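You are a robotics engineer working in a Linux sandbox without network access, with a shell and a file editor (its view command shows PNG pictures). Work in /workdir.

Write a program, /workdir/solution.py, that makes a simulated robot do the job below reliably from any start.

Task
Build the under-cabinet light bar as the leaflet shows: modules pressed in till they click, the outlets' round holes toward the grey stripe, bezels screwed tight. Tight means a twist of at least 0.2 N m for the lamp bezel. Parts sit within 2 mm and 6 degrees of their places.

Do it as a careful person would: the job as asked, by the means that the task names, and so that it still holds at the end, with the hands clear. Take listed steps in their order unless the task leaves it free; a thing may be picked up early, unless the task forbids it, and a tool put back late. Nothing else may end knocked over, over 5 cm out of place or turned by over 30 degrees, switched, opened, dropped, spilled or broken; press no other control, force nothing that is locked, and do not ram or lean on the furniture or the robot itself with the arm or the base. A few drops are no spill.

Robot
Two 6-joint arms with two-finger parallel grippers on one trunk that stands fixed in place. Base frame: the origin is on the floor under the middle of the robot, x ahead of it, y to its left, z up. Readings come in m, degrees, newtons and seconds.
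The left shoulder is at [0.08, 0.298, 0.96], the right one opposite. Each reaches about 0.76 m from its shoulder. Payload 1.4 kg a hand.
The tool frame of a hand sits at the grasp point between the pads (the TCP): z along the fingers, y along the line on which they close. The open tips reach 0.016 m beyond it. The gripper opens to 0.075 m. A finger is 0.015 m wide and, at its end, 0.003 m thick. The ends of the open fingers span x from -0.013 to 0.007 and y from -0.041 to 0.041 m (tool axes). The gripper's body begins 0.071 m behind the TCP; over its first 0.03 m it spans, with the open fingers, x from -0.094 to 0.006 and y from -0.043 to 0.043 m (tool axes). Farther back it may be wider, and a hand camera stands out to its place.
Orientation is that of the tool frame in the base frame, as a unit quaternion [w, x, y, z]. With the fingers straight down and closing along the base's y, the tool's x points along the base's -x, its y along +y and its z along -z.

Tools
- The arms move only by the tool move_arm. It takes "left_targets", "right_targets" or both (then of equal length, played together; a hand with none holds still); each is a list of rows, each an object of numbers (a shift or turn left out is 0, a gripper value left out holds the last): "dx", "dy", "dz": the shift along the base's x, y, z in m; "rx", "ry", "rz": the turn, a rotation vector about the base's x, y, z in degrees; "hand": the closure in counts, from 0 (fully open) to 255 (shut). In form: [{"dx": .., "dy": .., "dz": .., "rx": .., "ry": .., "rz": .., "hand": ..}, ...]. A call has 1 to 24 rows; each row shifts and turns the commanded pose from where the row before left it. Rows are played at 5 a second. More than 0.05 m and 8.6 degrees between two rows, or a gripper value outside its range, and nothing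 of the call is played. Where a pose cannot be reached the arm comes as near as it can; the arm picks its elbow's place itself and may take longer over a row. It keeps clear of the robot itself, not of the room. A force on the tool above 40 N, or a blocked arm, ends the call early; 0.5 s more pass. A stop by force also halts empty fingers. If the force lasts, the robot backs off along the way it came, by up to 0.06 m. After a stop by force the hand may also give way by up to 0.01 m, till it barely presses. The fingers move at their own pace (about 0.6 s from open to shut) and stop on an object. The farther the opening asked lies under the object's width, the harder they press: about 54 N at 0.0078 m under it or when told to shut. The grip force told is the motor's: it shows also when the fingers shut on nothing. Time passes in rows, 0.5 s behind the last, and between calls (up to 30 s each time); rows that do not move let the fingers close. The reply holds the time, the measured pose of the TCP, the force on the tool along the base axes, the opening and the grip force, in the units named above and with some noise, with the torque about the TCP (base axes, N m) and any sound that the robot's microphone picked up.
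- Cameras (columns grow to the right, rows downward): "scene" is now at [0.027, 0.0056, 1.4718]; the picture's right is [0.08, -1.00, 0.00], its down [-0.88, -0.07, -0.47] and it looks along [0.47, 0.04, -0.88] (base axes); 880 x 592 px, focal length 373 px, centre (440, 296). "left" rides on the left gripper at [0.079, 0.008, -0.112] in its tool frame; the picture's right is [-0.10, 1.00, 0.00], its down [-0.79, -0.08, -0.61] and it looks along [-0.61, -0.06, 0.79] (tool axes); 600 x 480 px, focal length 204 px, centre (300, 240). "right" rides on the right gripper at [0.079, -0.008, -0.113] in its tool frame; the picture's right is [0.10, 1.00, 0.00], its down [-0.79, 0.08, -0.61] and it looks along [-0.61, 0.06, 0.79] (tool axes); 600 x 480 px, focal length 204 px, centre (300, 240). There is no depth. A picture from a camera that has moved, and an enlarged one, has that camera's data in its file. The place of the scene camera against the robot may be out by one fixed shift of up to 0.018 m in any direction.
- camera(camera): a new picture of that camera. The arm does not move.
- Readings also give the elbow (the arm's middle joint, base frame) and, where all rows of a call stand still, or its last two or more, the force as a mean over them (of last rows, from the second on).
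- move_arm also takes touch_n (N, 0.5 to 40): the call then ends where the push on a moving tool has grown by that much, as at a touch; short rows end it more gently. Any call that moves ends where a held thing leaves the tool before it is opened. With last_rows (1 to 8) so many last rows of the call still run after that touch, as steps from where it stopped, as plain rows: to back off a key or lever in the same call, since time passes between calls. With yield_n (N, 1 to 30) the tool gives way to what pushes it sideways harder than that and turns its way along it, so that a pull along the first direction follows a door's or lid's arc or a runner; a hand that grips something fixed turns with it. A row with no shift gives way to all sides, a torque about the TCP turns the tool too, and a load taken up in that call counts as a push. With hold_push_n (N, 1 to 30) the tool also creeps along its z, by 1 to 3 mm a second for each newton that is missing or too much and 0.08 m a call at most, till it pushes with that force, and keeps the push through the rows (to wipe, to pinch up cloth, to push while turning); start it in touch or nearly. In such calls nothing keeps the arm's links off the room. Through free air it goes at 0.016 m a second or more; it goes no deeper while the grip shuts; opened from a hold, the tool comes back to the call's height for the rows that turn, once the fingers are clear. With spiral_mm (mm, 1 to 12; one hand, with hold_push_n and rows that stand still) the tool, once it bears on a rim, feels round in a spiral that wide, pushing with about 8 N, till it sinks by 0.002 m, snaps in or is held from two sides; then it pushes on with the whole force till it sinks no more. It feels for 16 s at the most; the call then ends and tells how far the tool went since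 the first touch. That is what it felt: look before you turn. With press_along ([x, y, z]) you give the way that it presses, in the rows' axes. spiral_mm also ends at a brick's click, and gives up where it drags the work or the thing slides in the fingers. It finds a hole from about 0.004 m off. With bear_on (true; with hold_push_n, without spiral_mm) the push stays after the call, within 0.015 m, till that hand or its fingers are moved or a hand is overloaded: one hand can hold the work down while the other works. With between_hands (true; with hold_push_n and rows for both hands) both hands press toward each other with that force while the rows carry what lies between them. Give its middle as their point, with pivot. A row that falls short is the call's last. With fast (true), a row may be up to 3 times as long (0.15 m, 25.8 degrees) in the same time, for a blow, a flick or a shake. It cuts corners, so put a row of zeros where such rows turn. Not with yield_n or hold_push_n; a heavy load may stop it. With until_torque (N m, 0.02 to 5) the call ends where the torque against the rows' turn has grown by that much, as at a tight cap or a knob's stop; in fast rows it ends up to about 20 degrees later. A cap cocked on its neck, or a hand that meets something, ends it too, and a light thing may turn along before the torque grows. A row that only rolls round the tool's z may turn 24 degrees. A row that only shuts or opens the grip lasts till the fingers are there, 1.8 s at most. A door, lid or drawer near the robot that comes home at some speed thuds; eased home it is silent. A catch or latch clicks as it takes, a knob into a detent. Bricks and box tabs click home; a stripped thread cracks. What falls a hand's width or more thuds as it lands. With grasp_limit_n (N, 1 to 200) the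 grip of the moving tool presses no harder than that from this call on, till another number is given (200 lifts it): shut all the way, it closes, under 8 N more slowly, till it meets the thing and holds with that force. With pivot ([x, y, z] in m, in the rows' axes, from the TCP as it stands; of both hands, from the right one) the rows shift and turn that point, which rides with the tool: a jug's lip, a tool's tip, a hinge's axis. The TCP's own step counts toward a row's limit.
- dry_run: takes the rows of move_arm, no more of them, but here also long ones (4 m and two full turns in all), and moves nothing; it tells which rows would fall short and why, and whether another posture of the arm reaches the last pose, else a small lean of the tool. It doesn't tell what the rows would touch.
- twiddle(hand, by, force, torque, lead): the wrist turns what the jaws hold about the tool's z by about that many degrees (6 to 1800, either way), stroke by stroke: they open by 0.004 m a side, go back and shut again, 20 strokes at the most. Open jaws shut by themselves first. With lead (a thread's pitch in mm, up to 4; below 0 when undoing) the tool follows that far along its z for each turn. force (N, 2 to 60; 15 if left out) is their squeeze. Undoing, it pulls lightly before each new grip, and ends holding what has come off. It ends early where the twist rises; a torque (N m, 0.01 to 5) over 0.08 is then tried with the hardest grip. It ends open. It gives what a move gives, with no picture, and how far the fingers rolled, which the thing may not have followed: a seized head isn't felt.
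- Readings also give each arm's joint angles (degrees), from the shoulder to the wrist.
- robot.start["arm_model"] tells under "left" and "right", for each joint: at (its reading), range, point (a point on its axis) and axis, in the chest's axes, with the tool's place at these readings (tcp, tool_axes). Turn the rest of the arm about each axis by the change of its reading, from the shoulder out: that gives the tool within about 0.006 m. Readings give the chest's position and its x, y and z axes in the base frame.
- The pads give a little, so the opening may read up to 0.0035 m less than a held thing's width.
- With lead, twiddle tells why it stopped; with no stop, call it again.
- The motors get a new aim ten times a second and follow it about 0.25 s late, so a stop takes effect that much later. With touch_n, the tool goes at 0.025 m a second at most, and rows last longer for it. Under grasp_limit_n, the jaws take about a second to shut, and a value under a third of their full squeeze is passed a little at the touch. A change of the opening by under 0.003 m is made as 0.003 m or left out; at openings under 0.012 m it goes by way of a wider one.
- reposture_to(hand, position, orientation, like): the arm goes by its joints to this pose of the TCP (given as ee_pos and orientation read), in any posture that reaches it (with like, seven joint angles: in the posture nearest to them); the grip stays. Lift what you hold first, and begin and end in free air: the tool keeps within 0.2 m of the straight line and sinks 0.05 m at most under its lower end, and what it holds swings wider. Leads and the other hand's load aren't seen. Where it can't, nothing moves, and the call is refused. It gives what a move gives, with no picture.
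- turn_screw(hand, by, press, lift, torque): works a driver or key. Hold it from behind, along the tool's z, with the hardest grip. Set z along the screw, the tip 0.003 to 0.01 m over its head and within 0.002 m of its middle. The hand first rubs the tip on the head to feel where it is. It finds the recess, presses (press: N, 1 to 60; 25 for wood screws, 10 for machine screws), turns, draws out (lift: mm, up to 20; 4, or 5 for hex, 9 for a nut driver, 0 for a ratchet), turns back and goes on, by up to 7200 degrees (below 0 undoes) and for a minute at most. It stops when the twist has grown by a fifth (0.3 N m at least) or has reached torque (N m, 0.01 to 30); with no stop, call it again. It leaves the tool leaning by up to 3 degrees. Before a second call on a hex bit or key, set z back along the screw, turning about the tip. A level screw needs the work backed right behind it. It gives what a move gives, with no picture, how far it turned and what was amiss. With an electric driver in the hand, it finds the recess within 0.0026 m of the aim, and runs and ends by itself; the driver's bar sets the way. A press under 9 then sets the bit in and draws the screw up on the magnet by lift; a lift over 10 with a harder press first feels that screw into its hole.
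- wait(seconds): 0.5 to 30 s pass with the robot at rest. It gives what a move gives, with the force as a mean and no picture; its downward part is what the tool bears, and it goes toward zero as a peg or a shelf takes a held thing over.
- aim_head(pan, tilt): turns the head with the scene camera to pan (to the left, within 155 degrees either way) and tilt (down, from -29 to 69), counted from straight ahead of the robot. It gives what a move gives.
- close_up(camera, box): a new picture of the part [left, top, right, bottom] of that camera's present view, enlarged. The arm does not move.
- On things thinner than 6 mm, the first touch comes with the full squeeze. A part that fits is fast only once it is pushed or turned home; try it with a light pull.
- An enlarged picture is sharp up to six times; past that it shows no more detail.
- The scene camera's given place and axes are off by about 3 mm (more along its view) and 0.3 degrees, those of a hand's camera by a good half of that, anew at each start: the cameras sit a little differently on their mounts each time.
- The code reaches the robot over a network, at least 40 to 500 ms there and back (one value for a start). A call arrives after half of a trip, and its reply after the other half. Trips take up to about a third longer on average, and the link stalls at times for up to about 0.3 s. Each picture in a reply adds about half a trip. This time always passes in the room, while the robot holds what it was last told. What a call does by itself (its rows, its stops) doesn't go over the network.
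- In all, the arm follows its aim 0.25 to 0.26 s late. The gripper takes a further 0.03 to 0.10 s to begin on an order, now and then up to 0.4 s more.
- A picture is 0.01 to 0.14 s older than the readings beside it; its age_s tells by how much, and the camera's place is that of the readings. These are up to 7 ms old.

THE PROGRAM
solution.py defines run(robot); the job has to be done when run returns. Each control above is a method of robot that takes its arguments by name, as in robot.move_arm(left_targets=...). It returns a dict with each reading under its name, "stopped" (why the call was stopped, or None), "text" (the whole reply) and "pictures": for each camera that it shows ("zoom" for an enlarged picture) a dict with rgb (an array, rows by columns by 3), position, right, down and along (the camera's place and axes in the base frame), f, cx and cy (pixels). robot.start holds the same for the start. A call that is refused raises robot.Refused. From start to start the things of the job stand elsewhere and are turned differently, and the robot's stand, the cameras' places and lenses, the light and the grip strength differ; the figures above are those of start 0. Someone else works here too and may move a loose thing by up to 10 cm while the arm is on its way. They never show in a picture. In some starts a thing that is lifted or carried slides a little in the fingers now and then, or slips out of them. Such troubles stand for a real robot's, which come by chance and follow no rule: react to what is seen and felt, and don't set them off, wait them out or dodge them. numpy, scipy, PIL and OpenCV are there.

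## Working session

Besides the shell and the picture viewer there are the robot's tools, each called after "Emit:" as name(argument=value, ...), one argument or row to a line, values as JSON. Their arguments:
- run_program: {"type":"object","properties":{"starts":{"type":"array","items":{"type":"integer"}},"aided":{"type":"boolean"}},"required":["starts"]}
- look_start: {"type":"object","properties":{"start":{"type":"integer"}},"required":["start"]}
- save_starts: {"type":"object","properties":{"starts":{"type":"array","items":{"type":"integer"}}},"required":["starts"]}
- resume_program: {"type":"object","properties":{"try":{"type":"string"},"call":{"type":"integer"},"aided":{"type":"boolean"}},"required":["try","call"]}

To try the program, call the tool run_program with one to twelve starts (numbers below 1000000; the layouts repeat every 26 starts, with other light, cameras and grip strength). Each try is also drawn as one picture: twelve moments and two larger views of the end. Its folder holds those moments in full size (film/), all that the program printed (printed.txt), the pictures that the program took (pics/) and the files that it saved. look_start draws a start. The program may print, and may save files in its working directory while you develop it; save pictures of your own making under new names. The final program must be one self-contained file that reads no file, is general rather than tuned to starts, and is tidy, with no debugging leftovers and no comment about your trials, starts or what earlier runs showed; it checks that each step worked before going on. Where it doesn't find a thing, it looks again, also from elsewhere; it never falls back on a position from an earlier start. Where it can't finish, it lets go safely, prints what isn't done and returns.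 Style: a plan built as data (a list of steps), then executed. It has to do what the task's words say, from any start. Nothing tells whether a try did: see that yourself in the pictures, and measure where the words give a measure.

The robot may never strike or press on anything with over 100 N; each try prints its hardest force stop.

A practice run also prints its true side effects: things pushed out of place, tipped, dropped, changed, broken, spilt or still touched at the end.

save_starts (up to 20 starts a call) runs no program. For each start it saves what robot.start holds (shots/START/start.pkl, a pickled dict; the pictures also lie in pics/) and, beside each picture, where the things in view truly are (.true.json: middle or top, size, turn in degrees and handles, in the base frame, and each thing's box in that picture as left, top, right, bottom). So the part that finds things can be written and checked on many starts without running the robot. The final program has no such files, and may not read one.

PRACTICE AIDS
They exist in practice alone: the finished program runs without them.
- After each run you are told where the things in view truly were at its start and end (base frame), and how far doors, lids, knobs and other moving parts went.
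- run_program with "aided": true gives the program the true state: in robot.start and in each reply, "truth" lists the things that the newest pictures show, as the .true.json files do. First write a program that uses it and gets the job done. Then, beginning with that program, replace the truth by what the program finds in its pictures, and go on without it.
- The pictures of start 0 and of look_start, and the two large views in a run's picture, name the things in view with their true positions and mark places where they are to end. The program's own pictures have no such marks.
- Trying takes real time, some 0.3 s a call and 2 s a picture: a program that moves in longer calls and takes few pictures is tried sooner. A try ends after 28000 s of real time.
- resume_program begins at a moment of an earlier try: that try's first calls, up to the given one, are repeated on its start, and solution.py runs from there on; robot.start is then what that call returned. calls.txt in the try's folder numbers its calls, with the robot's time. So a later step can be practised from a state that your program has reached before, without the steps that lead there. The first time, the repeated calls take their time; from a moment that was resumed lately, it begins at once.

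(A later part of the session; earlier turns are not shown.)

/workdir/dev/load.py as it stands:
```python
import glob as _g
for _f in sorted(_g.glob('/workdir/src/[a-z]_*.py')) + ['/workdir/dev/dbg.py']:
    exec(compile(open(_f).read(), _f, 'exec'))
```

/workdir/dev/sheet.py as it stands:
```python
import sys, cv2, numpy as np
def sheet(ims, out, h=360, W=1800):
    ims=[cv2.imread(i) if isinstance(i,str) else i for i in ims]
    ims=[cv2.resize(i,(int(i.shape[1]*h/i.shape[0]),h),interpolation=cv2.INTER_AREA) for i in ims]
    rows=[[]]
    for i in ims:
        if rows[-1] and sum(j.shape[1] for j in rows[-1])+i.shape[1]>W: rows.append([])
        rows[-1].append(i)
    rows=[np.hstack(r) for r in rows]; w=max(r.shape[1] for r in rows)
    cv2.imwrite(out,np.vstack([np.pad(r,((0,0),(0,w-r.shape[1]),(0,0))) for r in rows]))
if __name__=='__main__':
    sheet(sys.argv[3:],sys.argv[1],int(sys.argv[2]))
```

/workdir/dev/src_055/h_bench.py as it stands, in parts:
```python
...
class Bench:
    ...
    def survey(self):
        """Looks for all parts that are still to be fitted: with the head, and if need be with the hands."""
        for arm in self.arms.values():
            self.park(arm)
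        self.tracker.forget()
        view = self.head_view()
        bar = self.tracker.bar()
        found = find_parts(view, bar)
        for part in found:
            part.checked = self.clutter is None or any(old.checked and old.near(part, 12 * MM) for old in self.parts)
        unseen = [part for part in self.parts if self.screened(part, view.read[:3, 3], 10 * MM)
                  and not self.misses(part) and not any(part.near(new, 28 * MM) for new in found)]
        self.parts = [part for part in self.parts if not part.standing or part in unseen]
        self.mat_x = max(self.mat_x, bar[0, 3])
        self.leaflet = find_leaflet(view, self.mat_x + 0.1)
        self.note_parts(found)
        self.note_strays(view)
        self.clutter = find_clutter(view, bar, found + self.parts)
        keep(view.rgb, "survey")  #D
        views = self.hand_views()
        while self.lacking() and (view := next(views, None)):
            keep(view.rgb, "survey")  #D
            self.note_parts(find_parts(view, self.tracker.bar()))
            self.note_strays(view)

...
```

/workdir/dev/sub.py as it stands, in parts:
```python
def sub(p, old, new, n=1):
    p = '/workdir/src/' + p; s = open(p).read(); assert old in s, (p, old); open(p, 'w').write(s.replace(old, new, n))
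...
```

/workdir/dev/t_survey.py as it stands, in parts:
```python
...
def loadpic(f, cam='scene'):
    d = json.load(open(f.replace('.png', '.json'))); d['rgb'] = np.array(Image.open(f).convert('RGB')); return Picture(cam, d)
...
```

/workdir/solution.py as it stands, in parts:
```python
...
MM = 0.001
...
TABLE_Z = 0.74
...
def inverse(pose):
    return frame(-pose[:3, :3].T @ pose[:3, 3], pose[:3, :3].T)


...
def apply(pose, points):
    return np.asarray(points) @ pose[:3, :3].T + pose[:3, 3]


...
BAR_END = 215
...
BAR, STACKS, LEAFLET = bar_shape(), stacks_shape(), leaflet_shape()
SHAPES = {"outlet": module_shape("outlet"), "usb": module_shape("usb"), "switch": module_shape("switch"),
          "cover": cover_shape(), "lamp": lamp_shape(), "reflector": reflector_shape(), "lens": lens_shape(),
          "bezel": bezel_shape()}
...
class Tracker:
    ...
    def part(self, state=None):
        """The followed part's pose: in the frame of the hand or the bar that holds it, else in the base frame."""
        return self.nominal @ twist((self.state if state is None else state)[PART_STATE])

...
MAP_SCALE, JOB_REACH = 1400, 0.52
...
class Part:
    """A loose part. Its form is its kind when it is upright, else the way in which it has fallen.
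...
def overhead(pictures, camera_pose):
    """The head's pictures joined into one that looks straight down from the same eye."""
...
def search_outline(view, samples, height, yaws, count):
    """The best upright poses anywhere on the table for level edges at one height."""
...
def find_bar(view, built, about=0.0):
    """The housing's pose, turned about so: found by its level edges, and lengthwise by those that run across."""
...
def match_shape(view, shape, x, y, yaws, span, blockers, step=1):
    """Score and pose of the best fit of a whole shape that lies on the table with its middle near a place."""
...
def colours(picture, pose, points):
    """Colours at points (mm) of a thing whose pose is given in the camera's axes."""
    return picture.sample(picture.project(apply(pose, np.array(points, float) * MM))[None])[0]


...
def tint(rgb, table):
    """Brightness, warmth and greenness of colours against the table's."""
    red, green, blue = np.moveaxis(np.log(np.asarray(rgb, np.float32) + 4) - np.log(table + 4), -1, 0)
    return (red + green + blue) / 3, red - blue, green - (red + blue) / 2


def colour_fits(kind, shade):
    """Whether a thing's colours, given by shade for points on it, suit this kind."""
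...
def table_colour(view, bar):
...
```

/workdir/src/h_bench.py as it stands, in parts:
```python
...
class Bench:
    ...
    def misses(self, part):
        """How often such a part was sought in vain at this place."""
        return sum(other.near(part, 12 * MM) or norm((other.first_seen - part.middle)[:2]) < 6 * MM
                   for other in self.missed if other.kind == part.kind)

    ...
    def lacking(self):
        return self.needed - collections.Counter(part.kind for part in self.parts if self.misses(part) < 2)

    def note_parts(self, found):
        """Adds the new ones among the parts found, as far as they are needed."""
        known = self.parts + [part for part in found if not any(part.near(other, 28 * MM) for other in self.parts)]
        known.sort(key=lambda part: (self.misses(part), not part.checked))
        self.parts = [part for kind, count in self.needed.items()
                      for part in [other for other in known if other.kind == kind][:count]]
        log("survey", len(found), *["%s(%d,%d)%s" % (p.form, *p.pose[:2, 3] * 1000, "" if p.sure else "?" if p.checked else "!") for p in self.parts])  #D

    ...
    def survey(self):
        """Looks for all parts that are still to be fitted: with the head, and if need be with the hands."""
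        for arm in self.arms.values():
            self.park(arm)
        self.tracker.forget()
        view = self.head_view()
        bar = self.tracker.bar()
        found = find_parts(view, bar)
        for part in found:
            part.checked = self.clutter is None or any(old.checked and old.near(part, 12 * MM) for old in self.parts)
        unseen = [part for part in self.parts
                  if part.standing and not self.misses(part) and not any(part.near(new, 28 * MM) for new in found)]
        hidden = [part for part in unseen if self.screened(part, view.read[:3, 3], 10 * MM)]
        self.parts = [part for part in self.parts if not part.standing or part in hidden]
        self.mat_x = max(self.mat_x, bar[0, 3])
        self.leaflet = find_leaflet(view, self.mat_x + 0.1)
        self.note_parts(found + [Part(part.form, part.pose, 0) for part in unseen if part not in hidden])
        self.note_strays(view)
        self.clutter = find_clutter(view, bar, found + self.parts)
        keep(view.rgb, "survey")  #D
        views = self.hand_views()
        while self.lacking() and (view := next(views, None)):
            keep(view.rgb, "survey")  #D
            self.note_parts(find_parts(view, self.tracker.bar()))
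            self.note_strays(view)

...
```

```bash
cd /workdir; for d in $(ls -d runs/04[0-9]_* runs/05*_*); do f=$(ls -tr $d/pics 2>/dev/null | head -1); l=$(ls -t $d/pics 2>/dev/null| head -1); echo $d $(ls $d/pics 2>/dev/null| wc -l) $(date -r $d/pics/$f +%H:%M) $(date -r $d/pics/$l +%H:%M) $(date -r $d/film.png +%H:%M 2>/dev/null); done | tail -40; ls runs | cut -d_ -f1 | sort | uniq -c | awk '$1>4'; cat dev/t_survey.py | head -40
```

```text
runs/044_start17 776 00:00 00:00 00:00
runs/044_start18 596 00:00 00:00 00:00
runs/044_start19 616 00:00 00:00 00:00
runs/044_start39 762 00:00 00:00 00:00
runs/045_start20 592 00:00 00:00 00:00
runs/045_start21 2622 00:00 00:00 00:00
runs/045_start22 762 00:00 00:00 00:00
runs/045_start23 630 00:00 00:00 00:00
runs/047_start10 46 00:00 00:00 00:00
runs/047_start17 46 00:00 00:00 00:00
runs/047_start21 46 00:00 00:00 00:00
runs/047_start47 46 00:00 00:00 00:00
runs/048_start10 156 00:00 00:00 00:00
runs/048_start17 156 00:00 00:00 00:00
runs/048_start21 180 00:00 00:00 00:00
runs/048_start47 1744 00:00 00:00 00:00
runs/049_start24 558 00:00 00:00 00:00
runs/049_start25 734 00:00 00:00 00:00
runs/049_start73 700 00:00 00:00 00:00
runs/049_start87 660 00:00 00:00 00:00
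runs/050_start21 90 00:00 00:00 00:00
runs/050_start47 112 00:00 00:00 00:00
runs/050_start62 90 00:00 00:00 00:00
runs/050_start73 80 00:00 00:00 00:00
runs/051_start31 644 00:00 00:00 00:00
runs/051_start43 938 00:00 00:00 00:00
runs/051_start65 870 00:00 00:00 00:00
runs/051_start99 916 00:00 00:00 00:00
runs/052_start112 656 00:00 00:00 00:00
runs/052_start40 618 00:00 00:00 00:00
runs/052_start54 462 00:00 00:00 00:00
runs/052_start69 748 00:00 00:00 00:00
runs/054_start421 794 00:00 00:00 00:00
runs/054_start667 396 00:00 00:00 00:00
runs/054_start714 650 00:00 00:00 00:00
runs/054_start831 688 00:00 00:00 00:00
runs/057_start694 642 00:00 00:00 00:00
runs/057_start733 748 00:00 00:00 00:00
runs/057_start928 576 00:00 00:00 00:00
runs/057_start935 638 00:00 00:00 00:00
     12 005
exec(open('/workdir/dev/load.py').read())
import json, sys
from PIL import Image
def loadpic(f, cam='scene'):
    d = json.load(open(f.replace('.png', '.json'))); d['rgb'] = np.array(Image.open(f).convert('RGB')); return Picture(cam, d)
def view_of(s):
    pics = [loadpic(f) for f in sorted(glob.glob('/workdir/runs/005_start%d/pics/00[3-7]*.png' % s))]
    return overhead(pics, pics[0].read)
NAMES = {'reflector': 'reflector', 'frosted lens': 'lens', 'end cover': 'cover', 'lamp module': 'lamp', 'lamp bezel': 'bezel', 'outlet module': 'outlet', 'charger module': 'usb', 'switch module': 'switch'}
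def truth_of(s):
    seen = {}
    for f in sorted(glob.glob('/workdir/shots/%d/pics/*.true.json' % s)):
        d = json.load(open(f)); d = d if isinstance(d, list) else d.get('things', d)
        for t in d: seen[(NAMES.get(t['name']), tuple(t.get('centre', t.get('middle'))))] = t
    return [(k[0], np.array(k[1]), t['yaw']) for k, t in seen.items()]
```

```bash
cd /workdir; cat > /tmp/ed.py <<'E'
exec(open('/workdir/dev/sub.py').read())
sub('h_bench.py', '''                  if part.standing and not self.misses(part) and not any''', '''                  if not self.misses(part) and not any''')
sub('h_bench.py', '''        self.note_parts(found + [Part(part.form, part.pose, 0) for part in unseen if part not in hidden])
''', '''        self.note_parts(found)
        self.note_parts([part for part in unseen if part.checked and part.kind in self.lacking()])
''')
E
python /tmp/ed.py && python dev/build.py; awk 'length>120' solution.py; python -c "import solution"; diff dev/solution_055.py solution.py
cat > /tmp/lf3.py <<'E'
exec(open('/workdir/dev/t_survey.py').read())
import time
t0=time.time()
np.set_printoptions(precision=2, suppress=True)
runs=sorted(glob.glob('/workdir/runs/05[1247]_start*')+glob.glob('/workdir/runs/04[459]_start*'))[::-1][int(sys.argv[1])::2]
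for run in runs:
  names=sorted(glob.glob(run+'/pics/*.png'), key=lambda f:int(f.split('/')[-1].split('_')[0]))
  scenes=[k for k,f in enumerate(names) if f.endswith('_scene.png') and k+6<len(names) and all('zoom' in g for g in names[k+1:k+7])]
  for k in sorted(set(scenes[:1]+scenes[-1:])):
    if time.time()-t0>75: sys.exit()
    pics=[loadpic(f) for f in names[k:k+7]]
    v=overhead(pics,pics[0].read)
    bar=find_bar(v,BAR)
    back, table = inverse(v.read), table_colour(v, bar)
    blockers = [(BAR, back @ bar, 1 * MM)]
    samples = SHAPES['lens'].samples
    top = samples[(abs(samples[:, 2] - 10.05 * MM) < 0.2 * MM) & (samples[:, 5] == 0)]
    out=[]
    for s,x,y,_ in search_outline(v, top, TABLE_Z + 10.05 * MM, np.arange(0, 180, 180), 30):
        if s<0.3 or abs(y-bar[1,3])>JOB_REACH or (abs(apply(inverse(bar), (x, y, 0))[:2]) < (45 * MM, (BAR_END + 16) * MM)).all(): continue
        score, pose = match_shape(v, SHAPES['lens'], x, y, [0], 3, blockers)
        if score>0.4 and colour_fits('lens', lambda points: np.array(tint(colours(v, back @ pose, points), table))):
            out.append('%.2f(%d,%d)'%(score,*pose[:2,3]*1000))
    print(run.split('/')[-1], k, *out, flush=True)
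E
OMP_NUM_THREADS=1 python /tmp/lf3.py 0 > /tmp/o0.txt & OMP_NUM_THREADS=1 python /tmp/lf3.py 1 > /tmp/o1.txt; wait; cat /tmp/o0.txt /tmp/o1.txt
```

```text
2854 lines
1103c1103
< LEAST_MATCH = {"lamp": 0.55, "reflector": 0.38, "lens": 0.65, "bezel": 0.47, "outlet": 0.42, "cover": 0.45}
---
> LEAST_MATCH = {"lamp": 0.55, "reflector": 0.38, "lens": 0.55, "bezel": 0.47, "outlet": 0.42, "cover": 0.45}
1902,1904c1902,1905
<         unseen = [part for part in self.parts if self.screened(part, view.read[:3, 3], 10 * MM)
<                   and not self.misses(part) and not any(part.near(new, 28 * MM) for new in found)]
<         self.parts = [part for part in self.parts if not part.standing or part in unseen]
---
>         unseen = [part for part in self.parts
>                   if not self.misses(part) and not any(part.near(new, 28 * MM) for new in found)]
>         hidden = [part for part in unseen if self.screened(part, view.read[:3, 3], 10 * MM)]
>         self.parts = [part for part in self.parts if not part.standing or part in hidden]
1907a1909
>         self.note_parts([part for part in unseen if part.checked and part.kind in self.lacking()])
057_start935 16 0.89(464,102) 0.91(411,-147) 0.85(743,-254)
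057_start935 31 0.89(464,102) 0.91(411,-147) 0.85(743,-254)
057_start733 16 0.87(381,-216) 0.81(770,-352) 0.82(649,-231)
057_start733 360 0.88(381,-216) 0.82(649,-231) 0.62(742,-336)
054_start831 16 0.88(461,109) 0.89(408,-140) 0.81(742,-247)
054_start831 231 0.82(742,-248)
054_start667 16 0.91(317,-59) 0.90(412,-157) 0.89(446,-68)
054_start667 191 0.89(446,-68) 0.91(317,-59) 0.90(412,-157)
052_start69 16 0.91(324,-59) 0.89(453,-68) 0.90(418,-157)
052_start69 76 0.91(324,-59) 0.90(418,-157) 0.90(453,-68)
052_start40 16 0.89(442,-210) 0.90(427,-416) 0.86(502,-424)
052_start40 272
051_start99 16 0.84(473,-295) 0.82(713,102) 0.82(471,-201)
051_start99 451 0.85(684,99)
051_start43 16 0.88(454,-68) 0.89(326,-59) 0.89(420,-156)
051_start43 458 0.88(454,-68) 0.88(326,-59) 0.88(420,-156)
049_start87 16 0.89(423,26) 0.85(483,-209) 0.84(646,-251) 0.42(470,-149)
049_start87 267
049_start25 16 0.87(458,95) 0.89(405,-154) 0.80(737,-261) 0.52(727,-258)
049_start25 240 0.88(443,-46) 0.81(737,-261) 0.52(727,-258)
057_start928 16 0.88(357,-276) 0.87(410,-108) 0.87(375,-197)
057_start928 25 0.87(357,-276) 0.87(410,-107) 0.87(375,-197)
057_start694 16 0.89(377,-195) 0.87(360,-274) 0.90(412,-106)
057_start694 79 0.88(360,-274) 0.89(377,-195) 0.90(412,-106)
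054_start714 16 0.84(684,-24) 0.85(648,-114) 0.83(507,-175)
054_start714 31 0.84(648,-114) 0.82(647,-34) 0.83(507,-175)
054_start421 16 0.88(366,-221) 0.80(751,-355) 0.81(632,-235)
054_start421 361
052_start54 16 0.86(522,-283) 0.90(336,123) 0.84(683,-327)
052_start54 224 0.90(336,123) 0.88(522,-283) 0.84(683,-327)
052_start112 16 0.88(388,-20) 0.87(446,-203) 0.84(633,-293) 0.45(423,-102)
052_start112 286
051_start65 16 0.87(340,38) 0.88(420,-27) 0.89(366,-223)
051_start65 185 0.87(339,38) 0.89(366,-223) 0.88(420,-27)
051_start31 16 0.89(368,-215) 0.81(756,-352) 0.83(635,-230)
051_start31 78 0.89(367,-215) 0.83(635,-230) 0.68(729,-338)
049_start73 16 0.86(721,104) 0.89(476,-298) 0.88(474,-203)
049_start73 337 0.89(476,-298) 0.88(474,-203) 0.84(694,100)
049_start24 16 0.90(292,-295) 0.84(632,-154) 0.84(503,-400)
045_start22 16 0.90(280,-307) 0.91(271,-225) 0.87(412,-317) 0.44(400,-179)
```

```bash
cd /workdir; cp solution.py dev/solution_058.py; rm -rf dev/src_058; cp -r src dev/src_058; for d in runs/04[3-9]_* runs/05*_*; do echo $d $(ls $d/pics | wc -l) $(stat -c '%z' $d | cut -c6-19) $(stat -c '%w' $d | cut -c6-19) $(tail -1 $d/calls.txt | cut -c1-40); done; ls -la --time-style=full-iso dev/solution_0*.py | cut -c30-
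```

```text
runs/043_start13 284 12-30 01:49:46 12-30 01:38:20 227 360.4 s wait
runs/043_start14 666 12-30 02:56:33 12-30 01:38:19 1223 1925.4 s move_arm
runs/043_start15 634 12-30 02:55:30 12-30 01:38:20 1149 1817.0 s move_arm
runs/043_start16 732 12-30 03:19:19 12-30 01:38:21 1353 2355.3 s move_arm
runs/044_start17 776 12-30 04:57:49 12-30 03:26:29 1383 2276.4 s move_arm
runs/044_start18 596 12-30 04:40:52 12-30 03:26:29 1111 1805.3 s move_arm
runs/044_start19 616 12-30 04:57:35 12-30 03:26:29 1145 2062.6 s move_arm
runs/044_start39 762 12-30 04:59:17 12-30 03:26:29 1419 2157.0 s move_arm
runs/045_start20 592 12-30 09:22:43 12-30 05:45:55 1085 2110.7 s move_arm
runs/045_start21 2622 12-30 09:22:28 12-30 05:45:55 5043 6670.3 s move_arm
runs/045_start22 762 12-30 09:23:09 12-30 05:45:54 1312 2055.0 s move_arm
runs/045_start23 630 12-30 09:23:24 12-30 05:45:55 1175 2162.7 s move_arm
runs/047_start10 46 12-30 09:31:45 12-30 09:30:23 30 36.1 s close_up
runs/047_start17 46 12-30 09:31:43 12-30 09:30:24 30 38.5 s close_up
runs/047_start21 46 12-30 09:31:40 12-30 09:30:22 30 39.1 s close_up
runs/047_start47 46 12-30 09:31:43 12-30 09:30:20 30 40.9 s close_up
runs/048_start10 156 12-30 09:39:41 12-30 09:32:26 261 384.0 s move_arm
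runs/048_start17 156 12-30 09:39:40 12-30 09:32:23 262 388.7 s move_arm
runs/048_start21 180 12-30 09:39:53 12-30 09:32:26 265 393.5 s move_arm
runs/048_start47 1744 12-30 11:05:55 12-30 09:32:25 3266 4518.5 s move_arm
runs/049_start24 558 12-30 12:33:29 12-30 11:20:00 1049 1749.3 s move_arm
runs/049_start25 734 12-30 12:35:29 12-30 11:19:58 1338 2000.7 s move_arm
runs/049_start73 700 12-30 12:02:38 12-30 11:20:00 1001 1775.6 s move_arm
runs/049_start87 660 12-30 12:39:33 12-30 11:20:00 1180 1985.4 s move_arm
runs/050_start21 90 12-30 12:50:16 12-30 12:45:34 118 173.7 s move_arm
runs/050_start47 112 12-30 12:52:38 12-30 12:45:34 182 280.1 s move_arm
runs/050_start62 90 12-30 12:51:27 12-30 12:45:35 141 204.8 s move_arm
runs/050_start73 80 12-30 12:50:52 12-30 12:45:34 118 195.0 s move_arm
runs/051_start31 644 12-30 14:05:22 12-30 12:59:20 1200 1898.0 s move_arm
runs/051_start43 938 12-30 13:48:05 12-30 12:59:20 1205 1974.1 s move_arm
runs/051_start65 870 12-30 14:46:15 12-30 12:59:20 1666 3052.5 s move_arm
runs/051_start99 916 12-30 13:55:49 12-30 12:59:20 1365 2247.4 s wait
runs/052_start112 656 12-30 18:19:27 12-30 17:16:01 1193 2059.8 s move_arm
runs/052_start40 618 12-30 18:09:24 12-30 17:16:00 1157 1764.3 s move_arm
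runs/052_start54 462 12-30 17:37:24 12-30 17:16:02 606 861.3 s wait
runs/052_start69 748 12-30 18:22:44 12-30 17:16:00 1348 2253.9 s move_arm
runs/054_start421 794 12-30 19:47:08 12-30 18:39:16 1387 2438.3 s move_arm
runs/054_start667 396 12-30 21:19:51 12-30 18:39:17 396 688.3 s wait
runs/054_start714 650 12-30 19:35:21 12-30 18:39:19 1219 2006.7 s move_arm
runs/054_start831 688 12-30 19:41:21 12-30 18:39:18 1291 2394.4 s move_arm
runs/057_start694 642 12-30 22:17:22 12-30 21:22:23 1169 2045.3 s move_arm
runs/057_start733 748 12-30 21:54:49 12-30 21:22:19 1028 1761.0 s move_arm
runs/057_start928 576 12-30 22:14:45 12-30 21:22:21 1047 1840.4 s move_arm
runs/057_start935 638 12-30 22:10:45 12-30 21:22:20 1210 1831.6 s move_arm
39 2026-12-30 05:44:42.007282098 +0000 dev/solution_045.py
69 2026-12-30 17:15:03.971045364 +0000 dev/solution_052.py
98 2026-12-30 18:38:58.283333562 +0000 dev/solution_053.py
30 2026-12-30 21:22:02.227232339 +0000 dev/solution_055.py
71 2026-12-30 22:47:03.354394386 +0000 dev/solution_058.py
```

Emit:
save_starts(
  starts=[733],
)

```text
shots/733: start.pkl, pics/000_scene.true.json, pics/000_right.true.json, pics/000_left.true.json
```

```bash
cd /workdir; for d in runs/005_*; do echo $d $(stat -c '%w' $d | cut -c6-19) $(stat -c '%z' $d | cut -c6-19); done | sort -k3
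```

```text
runs/005_start3 12-29 07:48:40 12-29 07:48:53
runs/005_start8 12-29 07:48:40 12-29 07:48:53
runs/005_start4 12-29 07:48:41 12-29 07:48:56
runs/005_start1 12-29 07:48:41 12-29 07:48:57
runs/005_start0 12-29 07:48:58 12-29 07:49:11
runs/005_start2 12-29 07:48:58 12-29 07:49:11
runs/005_start5 12-29 07:48:58 12-29 07:49:11
runs/005_start10 12-29 07:49:03 12-29 07:49:16
runs/005_start6 12-29 07:49:14 12-29 07:49:26
runs/005_start7 12-29 07:49:15 12-29 07:49:27
runs/005_start9 12-29 07:49:16 12-29 07:49:28
runs/005_start11 12-29 07:49:23 12-29 07:49:36
```

Emit:
run_program(
  starts=[569,951,665,945],
)

```text
start 569: the program ran to its end; ended at 2315 s after 1261 calls; force stops 0; side effects: none; picture: runs/060_start569/film.png
truly, at the start (base frame, m): reflector middle [0.267, 0.257, 0.746], turned -85.0 degrees; frosted lens middle [0.554, -0.352, 0.746], turned -62.0 degrees; reflector middle [0.411, -0.038, 0.746], turned 165.0 degrees; frosted lens middle [0.652, -0.188, 0.746], turned -90.0 degrees; reflector middle [0.269, -0.038, 0.746], turned -1.0 degrees; frosted lens middle [0.336, 0.004, 0.746], turned 142.0 degrees; end cover middle [0.4, -0.189, 0.755], turned -58.0 degrees; end cover middle [0.468, 0.324, 0.755], turned 44.0 degrees; lamp module middle [0.341, 0.216, 0.75], turned -70.0 degrees; lamp bezel middle [0.631, 0.046, 0.759], turned -68.0 degrees; lamp module middle [0.35, 0.134, 0.75], turned 1.0 degrees; lamp bezel middle [0.601, 0.333, 0.759], turned 180.0 degrees; lamp module middle [0.421, 0.135, 0.75], turned 24.0 degrees; lamp bezel middle [0.261, -0.16, 0.759], turned 121.0 degrees; outlet module middle [0.449, -0.258, 0.756], turned 5.0 degrees; outlet module middle [0.619, 0.21, 0.756], turned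 -15.0 degrees
truly, at the end (base frame, m): frosted lens middle [0.527, 0.023, 0.802], turned -14.0 degrees; frosted lens middle [0.528, -0.149, 0.802], turned -60.0 degrees; frosted lens middle [0.526, 0.195, 0.802], turned -178.0 degrees; end cover middle [0.527, -0.2, 0.758], turned -90.0 degrees; end cover middle [0.526, 0.248, 0.758], turned 90.0 degrees; lamp bezel middle [0.528, -0.148, 0.793], turned -96.0 degrees; lamp bezel middle [0.526, 0.196, 0.793], turned 173.0 degrees; lamp bezel middle [0.527, 0.024, 0.793], turned 163.0 degrees; outlet module middle [0.527, 0.086, 0.768], turned -90.0 degrees; outlet module middle [0.527, 0.134, 0.768], turned -90.0 degrees; charger module middle [0.527, -0.038, 0.768], turned -89.0 degrees; switch module middle [0.528, -0.086, 0.768], turned 90.0 degrees; yellow border tile middle [0.437, 0.517, 0.745], turned -1.0 degrees; blue border tile middle [0.437, 0.573, 0.745], turned 2.0 degrees; blue border tile middle [0.437, 0.461, 0.745], turned -2.0 degrees; yellow border tile middle [0.438, 0.405, 0.745], turned 0.0 degrees
left end cover: done
right end cover: done
first outlet: done
second outlet: the outlet isn't where it was
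second outlet: done
USB module: the fingers didn't get hold of the usb
USB module: done
switch: the switch isn't down in its seat
switch: done
left lamp: done
middle lamp: done
right lamp: done
left reflector: done
middle reflector: done
right reflector: done
left lens: done
middle lens: done
right lens: done
left bezel: done
middle bezel: done
right bezel: done
The light bar is built.

start 951: the program ran to its end; ended at 1773 s after 1103 calls; force stops 0; side effects: none; picture: runs/060_start951/film.png
truly, at the start (base frame, m): reflector middle [0.42, -0.045, 0.746], turned -87.0 degrees; frosted lens middle [0.548, -0.263, 0.746], turned 139.0 degrees; reflector middle [0.36, 0.397, 0.746], turned -170.0 degrees; frosted lens middle [0.683, -0.197, 0.746], turned 28.0 degrees; reflector middle [0.396, 0.094, 0.746], turned -145.0 degrees; frosted lens middle [0.349, -0.047, 0.746], turned -92.0 degrees; end cover middle [0.676, -0.322, 0.755], turned -145.0 degrees; end cover middle [0.43, 0.302, 0.755], turned -87.0 degrees; lamp module middle [0.314, 0.065, 0.75], turned 11.0 degrees; lamp bezel middle [0.624, 0.268, 0.759], turned -109.0 degrees; lamp bezel middle [0.408, 0.201, 0.759], turned 36.0 degrees; lamp module middle [0.536, 0.343, 0.75], turned -56.0 degrees; lamp bezel middle [0.627, -0.016, 0.759], turned 105.0 degrees; outlet module middle [0.329, -0.177, 0.756], turned -40.0 degrees; outlet module middle [0.507, -0.332, 0.756], turned 160.0 degrees; charger module middle [0.435, -0.287, 0.756], turned 133.0 degrees
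truly, at the end (base frame, m): reflector middle [0.524, -0.151, 0.794], turned -98.0 degrees; frosted lens middle [0.525, 0.021, 0.802], turned 169.0 degrees; frosted lens middle [0.524, -0.151, 0.802], turned 61.0 degrees; frosted lens middle [0.527, 0.193, 0.802], turned -62.0 degrees; end cover middle [0.524, -0.202, 0.758], turned -91.0 degrees; end cover middle [0.526, 0.245, 0.758], turned 89.0 degrees; lamp module middle [0.523, -0.15, 0.783], turned -19.0 degrees; lamp bezel middle [0.525, 0.022, 0.793], turned -133.0 degrees; lamp bezel middle [0.527, 0.194, 0.793], turned 47.0 degrees; lamp bezel middle [0.523, -0.15, 0.793], turned 109.0 degrees; outlet module middle [0.526, 0.132, 0.768], turned -91.0 degrees; outlet module middle [0.525, 0.084, 0.768], turned -91.0 degrees; charger module middle [0.524, -0.04, 0.768], turned 90.0 degrees; switch module middle [0.524, -0.088, 0.768], turned -91.0 degrees; blue border tile middle [0.437, 0.573, 0.745], turned 2.0 degrees; yellow border tile middle [0.437, 0.517, 0.745], turned -1.0 degrees
left end cover: done
right end cover: done
first outlet: done
second outlet: done
USB module: done
switch: done
left lamp: done
middle lamp: done
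right lamp: done
left reflector: done
middle reflector: done
right reflector: done
left lens: done
middle lens: done
right lens: done
left bezel: done
middle bezel: done
right bezel: done
The light bar is built.

start 665: the program ran to its end; ended at 1749 s after 1103 calls; force stops 0; side effects: none; picture: runs/060_start665/film.png
truly, at the start (base frame, m): reflector middle [0.42, -0.045, 0.746], turned -87.0 degrees; frosted lens middle [0.548, -0.263, 0.746], turned 139.0 degrees; reflector middle [0.36, 0.397, 0.746], turned -170.0 degrees; frosted lens middle [0.683, -0.196, 0.746], turned 28.0 degrees; reflector middle [0.395, 0.094, 0.746], turned -145.0 degrees; frosted lens middle [0.349, -0.047, 0.746], turned -92.0 degrees; end cover middle [0.676, -0.322, 0.755], turned -144.0 degrees; end cover middle [0.43, 0.302, 0.755], turned -87.0 degrees; lamp module middle [0.314, 0.065, 0.75], turned 11.0 degrees; lamp bezel middle [0.624, 0.268, 0.759], turned -109.0 degrees; lamp module middle [0.669, 0.346, 0.75], turned 153.0 degrees; lamp bezel middle [0.408, 0.202, 0.759], turned 36.0 degrees; lamp module middle [0.536, 0.343, 0.75], turned -56.0 degrees; lamp bezel middle [0.627, -0.016, 0.759], turned 105.0 degrees; outlet module middle [0.329, -0.177, 0.756], turned -40.0 degrees; outlet module middle [0.507, -0.332, 0.756], turned 160.0 degrees
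truly, at the end (base frame, m): reflector middle [0.525, -0.151, 0.795], turned -96.0 degrees; frosted lens middle [0.527, 0.021, 0.802], turned 170.0 degrees; frosted lens middle [0.525, -0.151, 0.802], turned 18.0 degrees; frosted lens middle [0.527, 0.194, 0.802], turned -48.0 degrees; end cover middle [0.524, -0.202, 0.758], turned -91.0 degrees; end cover middle [0.528, 0.245, 0.758], turned 89.0 degrees; lamp module middle [0.524, -0.151, 0.784], turned -18.0 degrees; lamp bezel middle [0.526, 0.021, 0.793], turned -137.0 degrees; lamp bezel middle [0.527, 0.193, 0.793], turned 52.0 degrees; lamp bezel middle [0.524, -0.151, 0.793], turned 113.0 degrees; outlet module middle [0.527, 0.131, 0.768], turned -92.0 degrees; outlet module middle [0.526, 0.083, 0.768], turned -90.0 degrees; charger module middle [0.525, -0.041, 0.768], turned 90.0 degrees; switch module middle [0.525, -0.089, 0.768], turned -91.0 degrees; blue border tile middle [0.437, 0.573, 0.745], turned 2.0 degrees; yellow border tile middle [0.437, 0.517, 0.745], turned -1.0 degrees
left end cover: done
right end cover: done
first outlet: done
second outlet: done
USB module: done
switch: done
left lamp: done
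middle lamp: done
right lamp: done
left reflector: done
middle reflector: done
right reflector: done
left lens: done
middle lens: done
right lens: done
left bezel: done
middle bezel: done
right bezel: done
The light bar is built.

start 945: the program ran to its end; ended at 2274 s after 1186 calls; force stops 0; side effects: none; picture: runs/060_start945/film.png
truly, at the start (base frame, m): reflector middle [0.391, 0.141, 0.746], turned 143.0 degrees; frosted lens middle [0.429, 0.036, 0.746], turned -136.0 degrees; reflector middle [0.397, 0.246, 0.746], turned -73.0 degrees; frosted lens middle [0.489, -0.202, 0.746], turned 108.0 degrees; reflector middle [0.397, -0.152, 0.746], turned -155.0 degrees; frosted lens middle [0.655, -0.244, 0.746], turned -80.0 degrees; end cover middle [0.386, -0.037, 0.755], turned -103.0 degrees; end cover middle [0.317, 0.162, 0.755], turned -17.0 degrees; lamp module middle [0.432, 0.311, 0.75], turned -164.0 degrees; lamp bezel middle [0.71, 0.353, 0.759], turned 22.0 degrees; lamp module middle [0.326, 0.429, 0.75], turned 86.0 degrees; lamp bezel middle [0.674, 0.22, 0.759], turned 75.0 degrees; lamp module middle [0.559, 0.37, 0.75], turned 173.0 degrees; lamp bezel middle [0.67, 0.034, 0.759], turned 175.0 degrees; outlet module middle [0.689, -0.154, 0.756], turned -150.0 degrees; outlet module middle [0.678, -0.07, 0.756], turned 124.0 degrees
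truly, at the end (base frame, m): frosted lens middle [0.576, 0.242, 0.803], turned -178.0 degrees; frosted lens middle [0.576, 0.071, 0.802], turned 120.0 degrees; reflector middle [0.575, -0.101, 0.795], turned -158.0 degrees; frosted lens middle [0.576, -0.101, 0.802], turned -80.0 degrees; end cover middle [0.575, -0.153, 0.758], turned -90.0 degrees; end cover middle [0.575, 0.294, 0.758], turned 90.0 degrees; lamp module middle [0.575, -0.101, 0.784], turned 117.0 degrees; lamp bezel middle [0.575, 0.071, 0.793], turned 5.0 degrees; lamp bezel middle [0.575, -0.101, 0.793], turned 38.0 degrees; lamp bezel middle [0.575, 0.243, 0.793], turned 175.0 degrees; outlet module middle [0.575, 0.181, 0.768], turned -90.0 degrees; outlet module middle [0.575, 0.133, 0.768], turned -90.0 degrees; charger module middle [0.575, 0.009, 0.768], turned 89.0 degrees; switch module middle [0.575, -0.039, 0.768], turned 90.0 degrees; blue border tile middle [0.487, 0.511, 0.745], turned -2.0 degrees; yellow border tile middle [0.487, 0.567, 0.745], turned -1.0 degrees
left end cover: done
right end cover: done
first outlet: done
second outlet: done
USB module: done
switch: done
left lamp: done
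middle lamp: done
right lamp: done
left reflector: done
middle reflector: done
right reflector: done
left lens: done
middle lens: done
right lens: done
left bezel: done
middle bezel: done
right bezel: done
The light bar is built.
```

```bash
cd /workdir; cmp solution.py dev/solution_058.py && echo same; grep -n "#D\|open(\|pickle\|imwrite" solution.py; python dev/sheet.py /tmp/four.png 700 runs/060_start569/film.png runs/060_start945/film.png >/dev/null 2>&1; ls runs/060_start569/film | tail -4
```

```text
same
08_1340s.png
09_1655s.png
10_2148s.png
11_2315s.png
```

View /workdir/runs/060_start569/film.png

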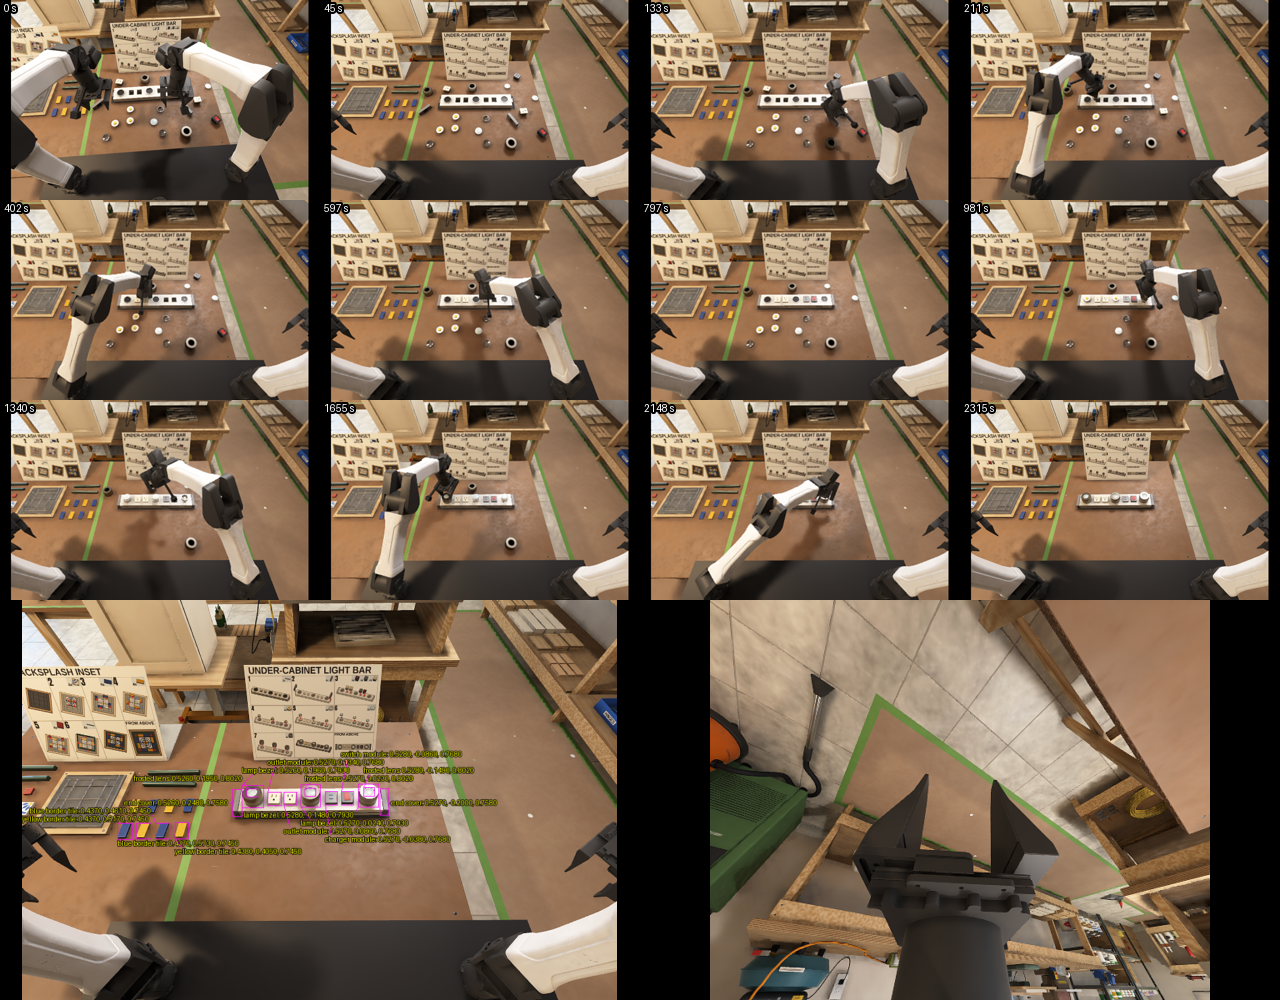

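View /workdir/runs/060_start945/film.png

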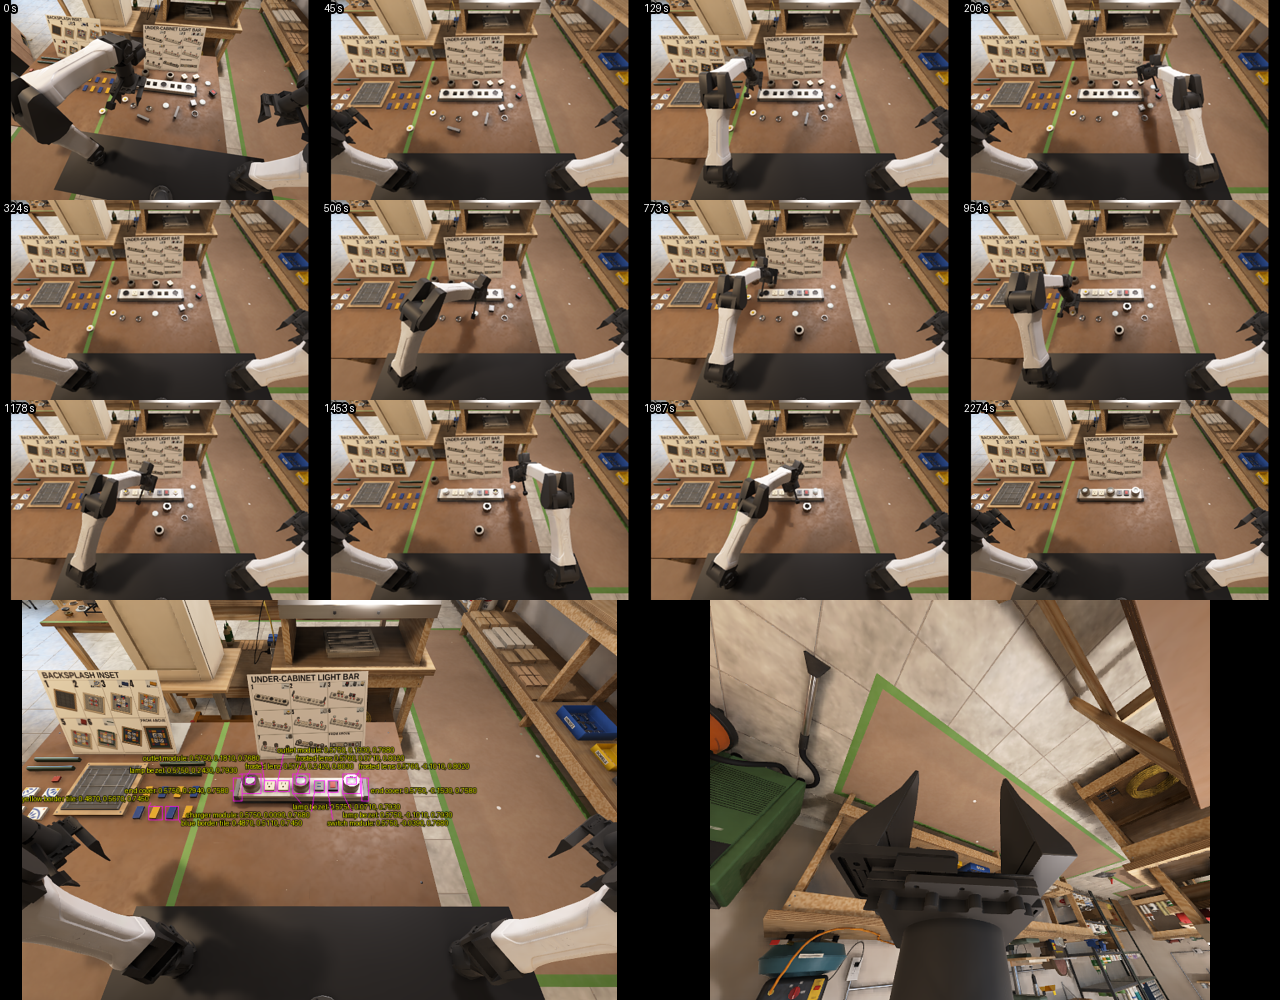

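View /workdir/runs/060_start951/film.png

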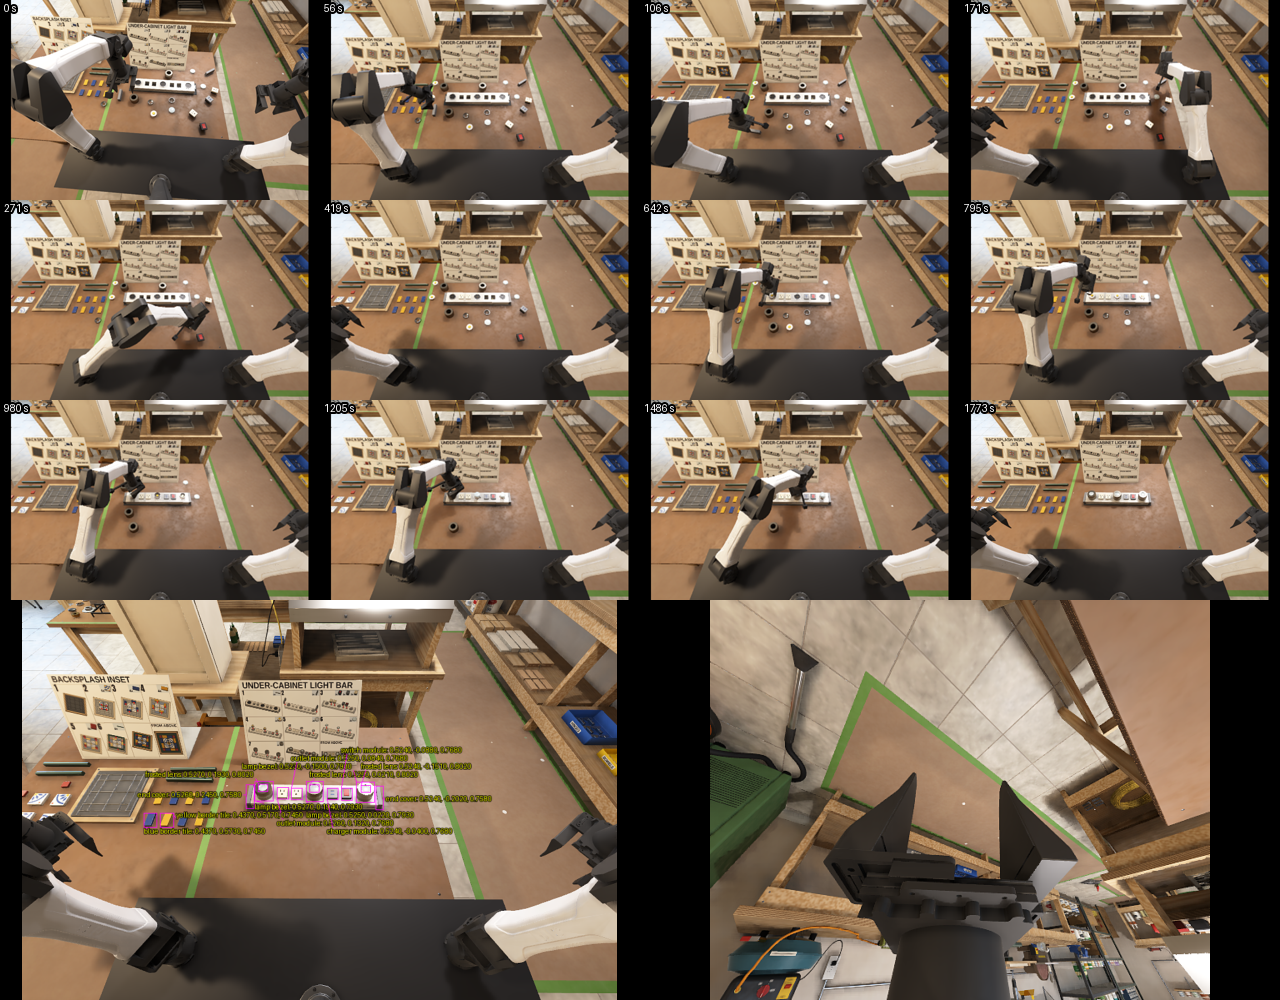

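View /workdir/runs/060_start665/film.png

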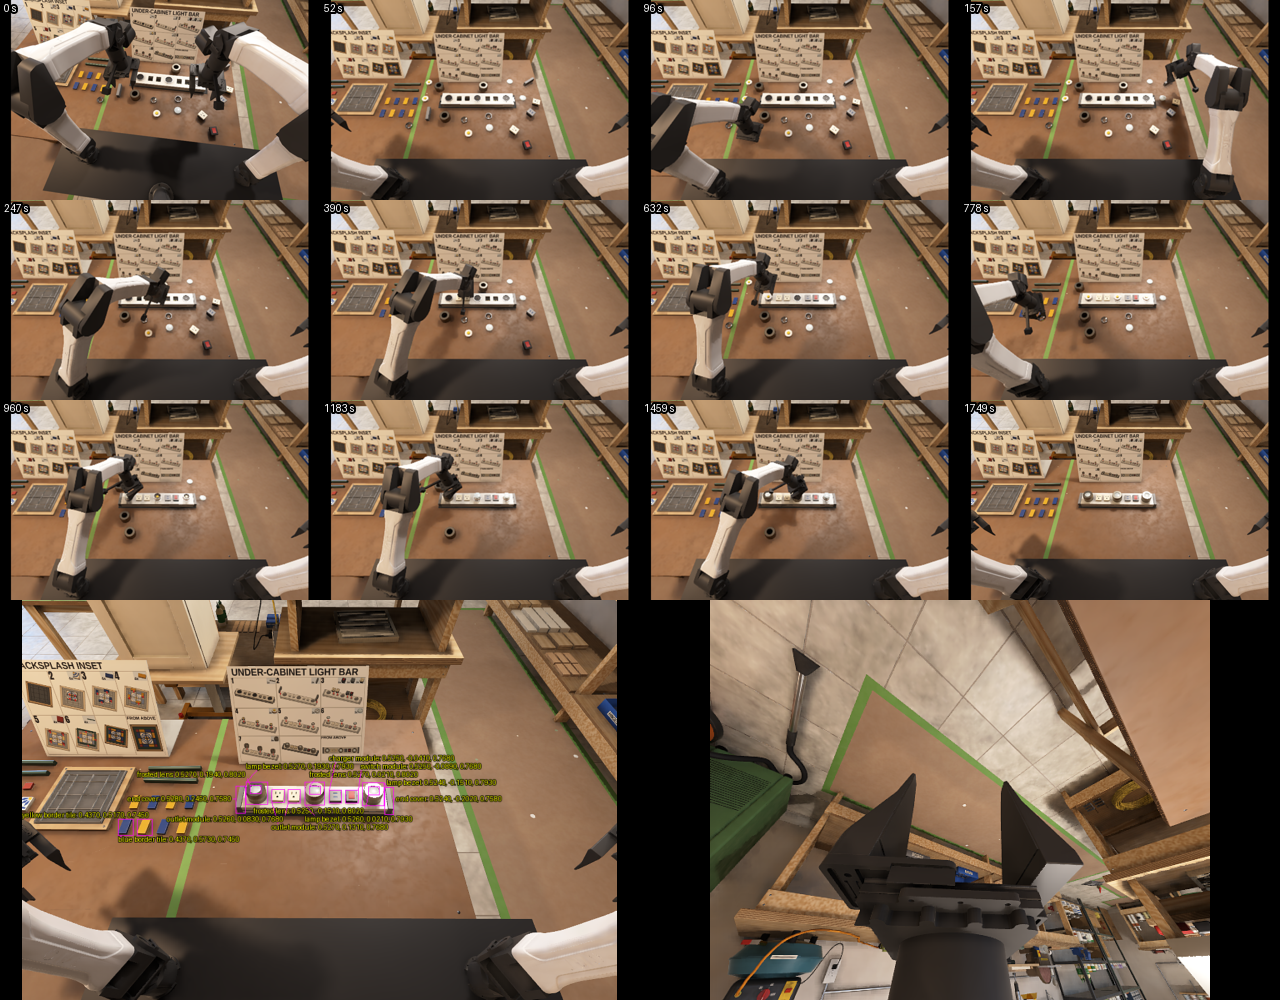

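```bash
cd /workdir; for d in 054_start667 054_start714 057_start928 057_start694 057_start935 057_start733 060_start569 060_start951 060_start665 060_start945; do echo "== $d"; grep -E "^(left|right|middle|first|second|USB|switch|Not done|The light|withdrawing|LOST)|LOST" runs/$d/printed.txt | grep -v ": done$" | cut -c1-110 | sort | uniq -c; done
```

```text
== 054_start667
      1 Not done: right end cover, first outlet, second outlet, USB module, switch, left lamp, middle lamp, right lamp
     13 right end cover: the cover is out of reach
      1 right end cover: the cover isn't on its rail
== 054_start714
      1 The light bar is built.
== 057_start928
      1 The light bar is built.
      1 left end cover: the cover isn't where it was
== 057_start694
      1 The light bar is built.
      1 second outlet: the fingers didn't get hold of the outlet
      1 second outlet: the outlet isn't where it was
== 057_start935
      1 The light bar is built.
== 057_start733
      1 Not done: left lens, middle lens, right lens, left bezel, middle bezel, right bezel.
      1 left end cover: the cover isn't where it was
      1 left end cover: the right arm didn't get where it was sent
      6 left lens: the fingers didn't get hold of the lens
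      8 left lens: the lens isn't where it was
== 060_start569
      1 The light bar is built.
      1 USB module: the fingers didn't get hold of the usb
      1 second outlet: the outlet isn't where it was
      1 switch: the switch isn't down in its seat
== 060_start951
      1 The light bar is built.
== 060_start665
      1 The light bar is built.
== 060_start945
      1 The light bar is built.
```

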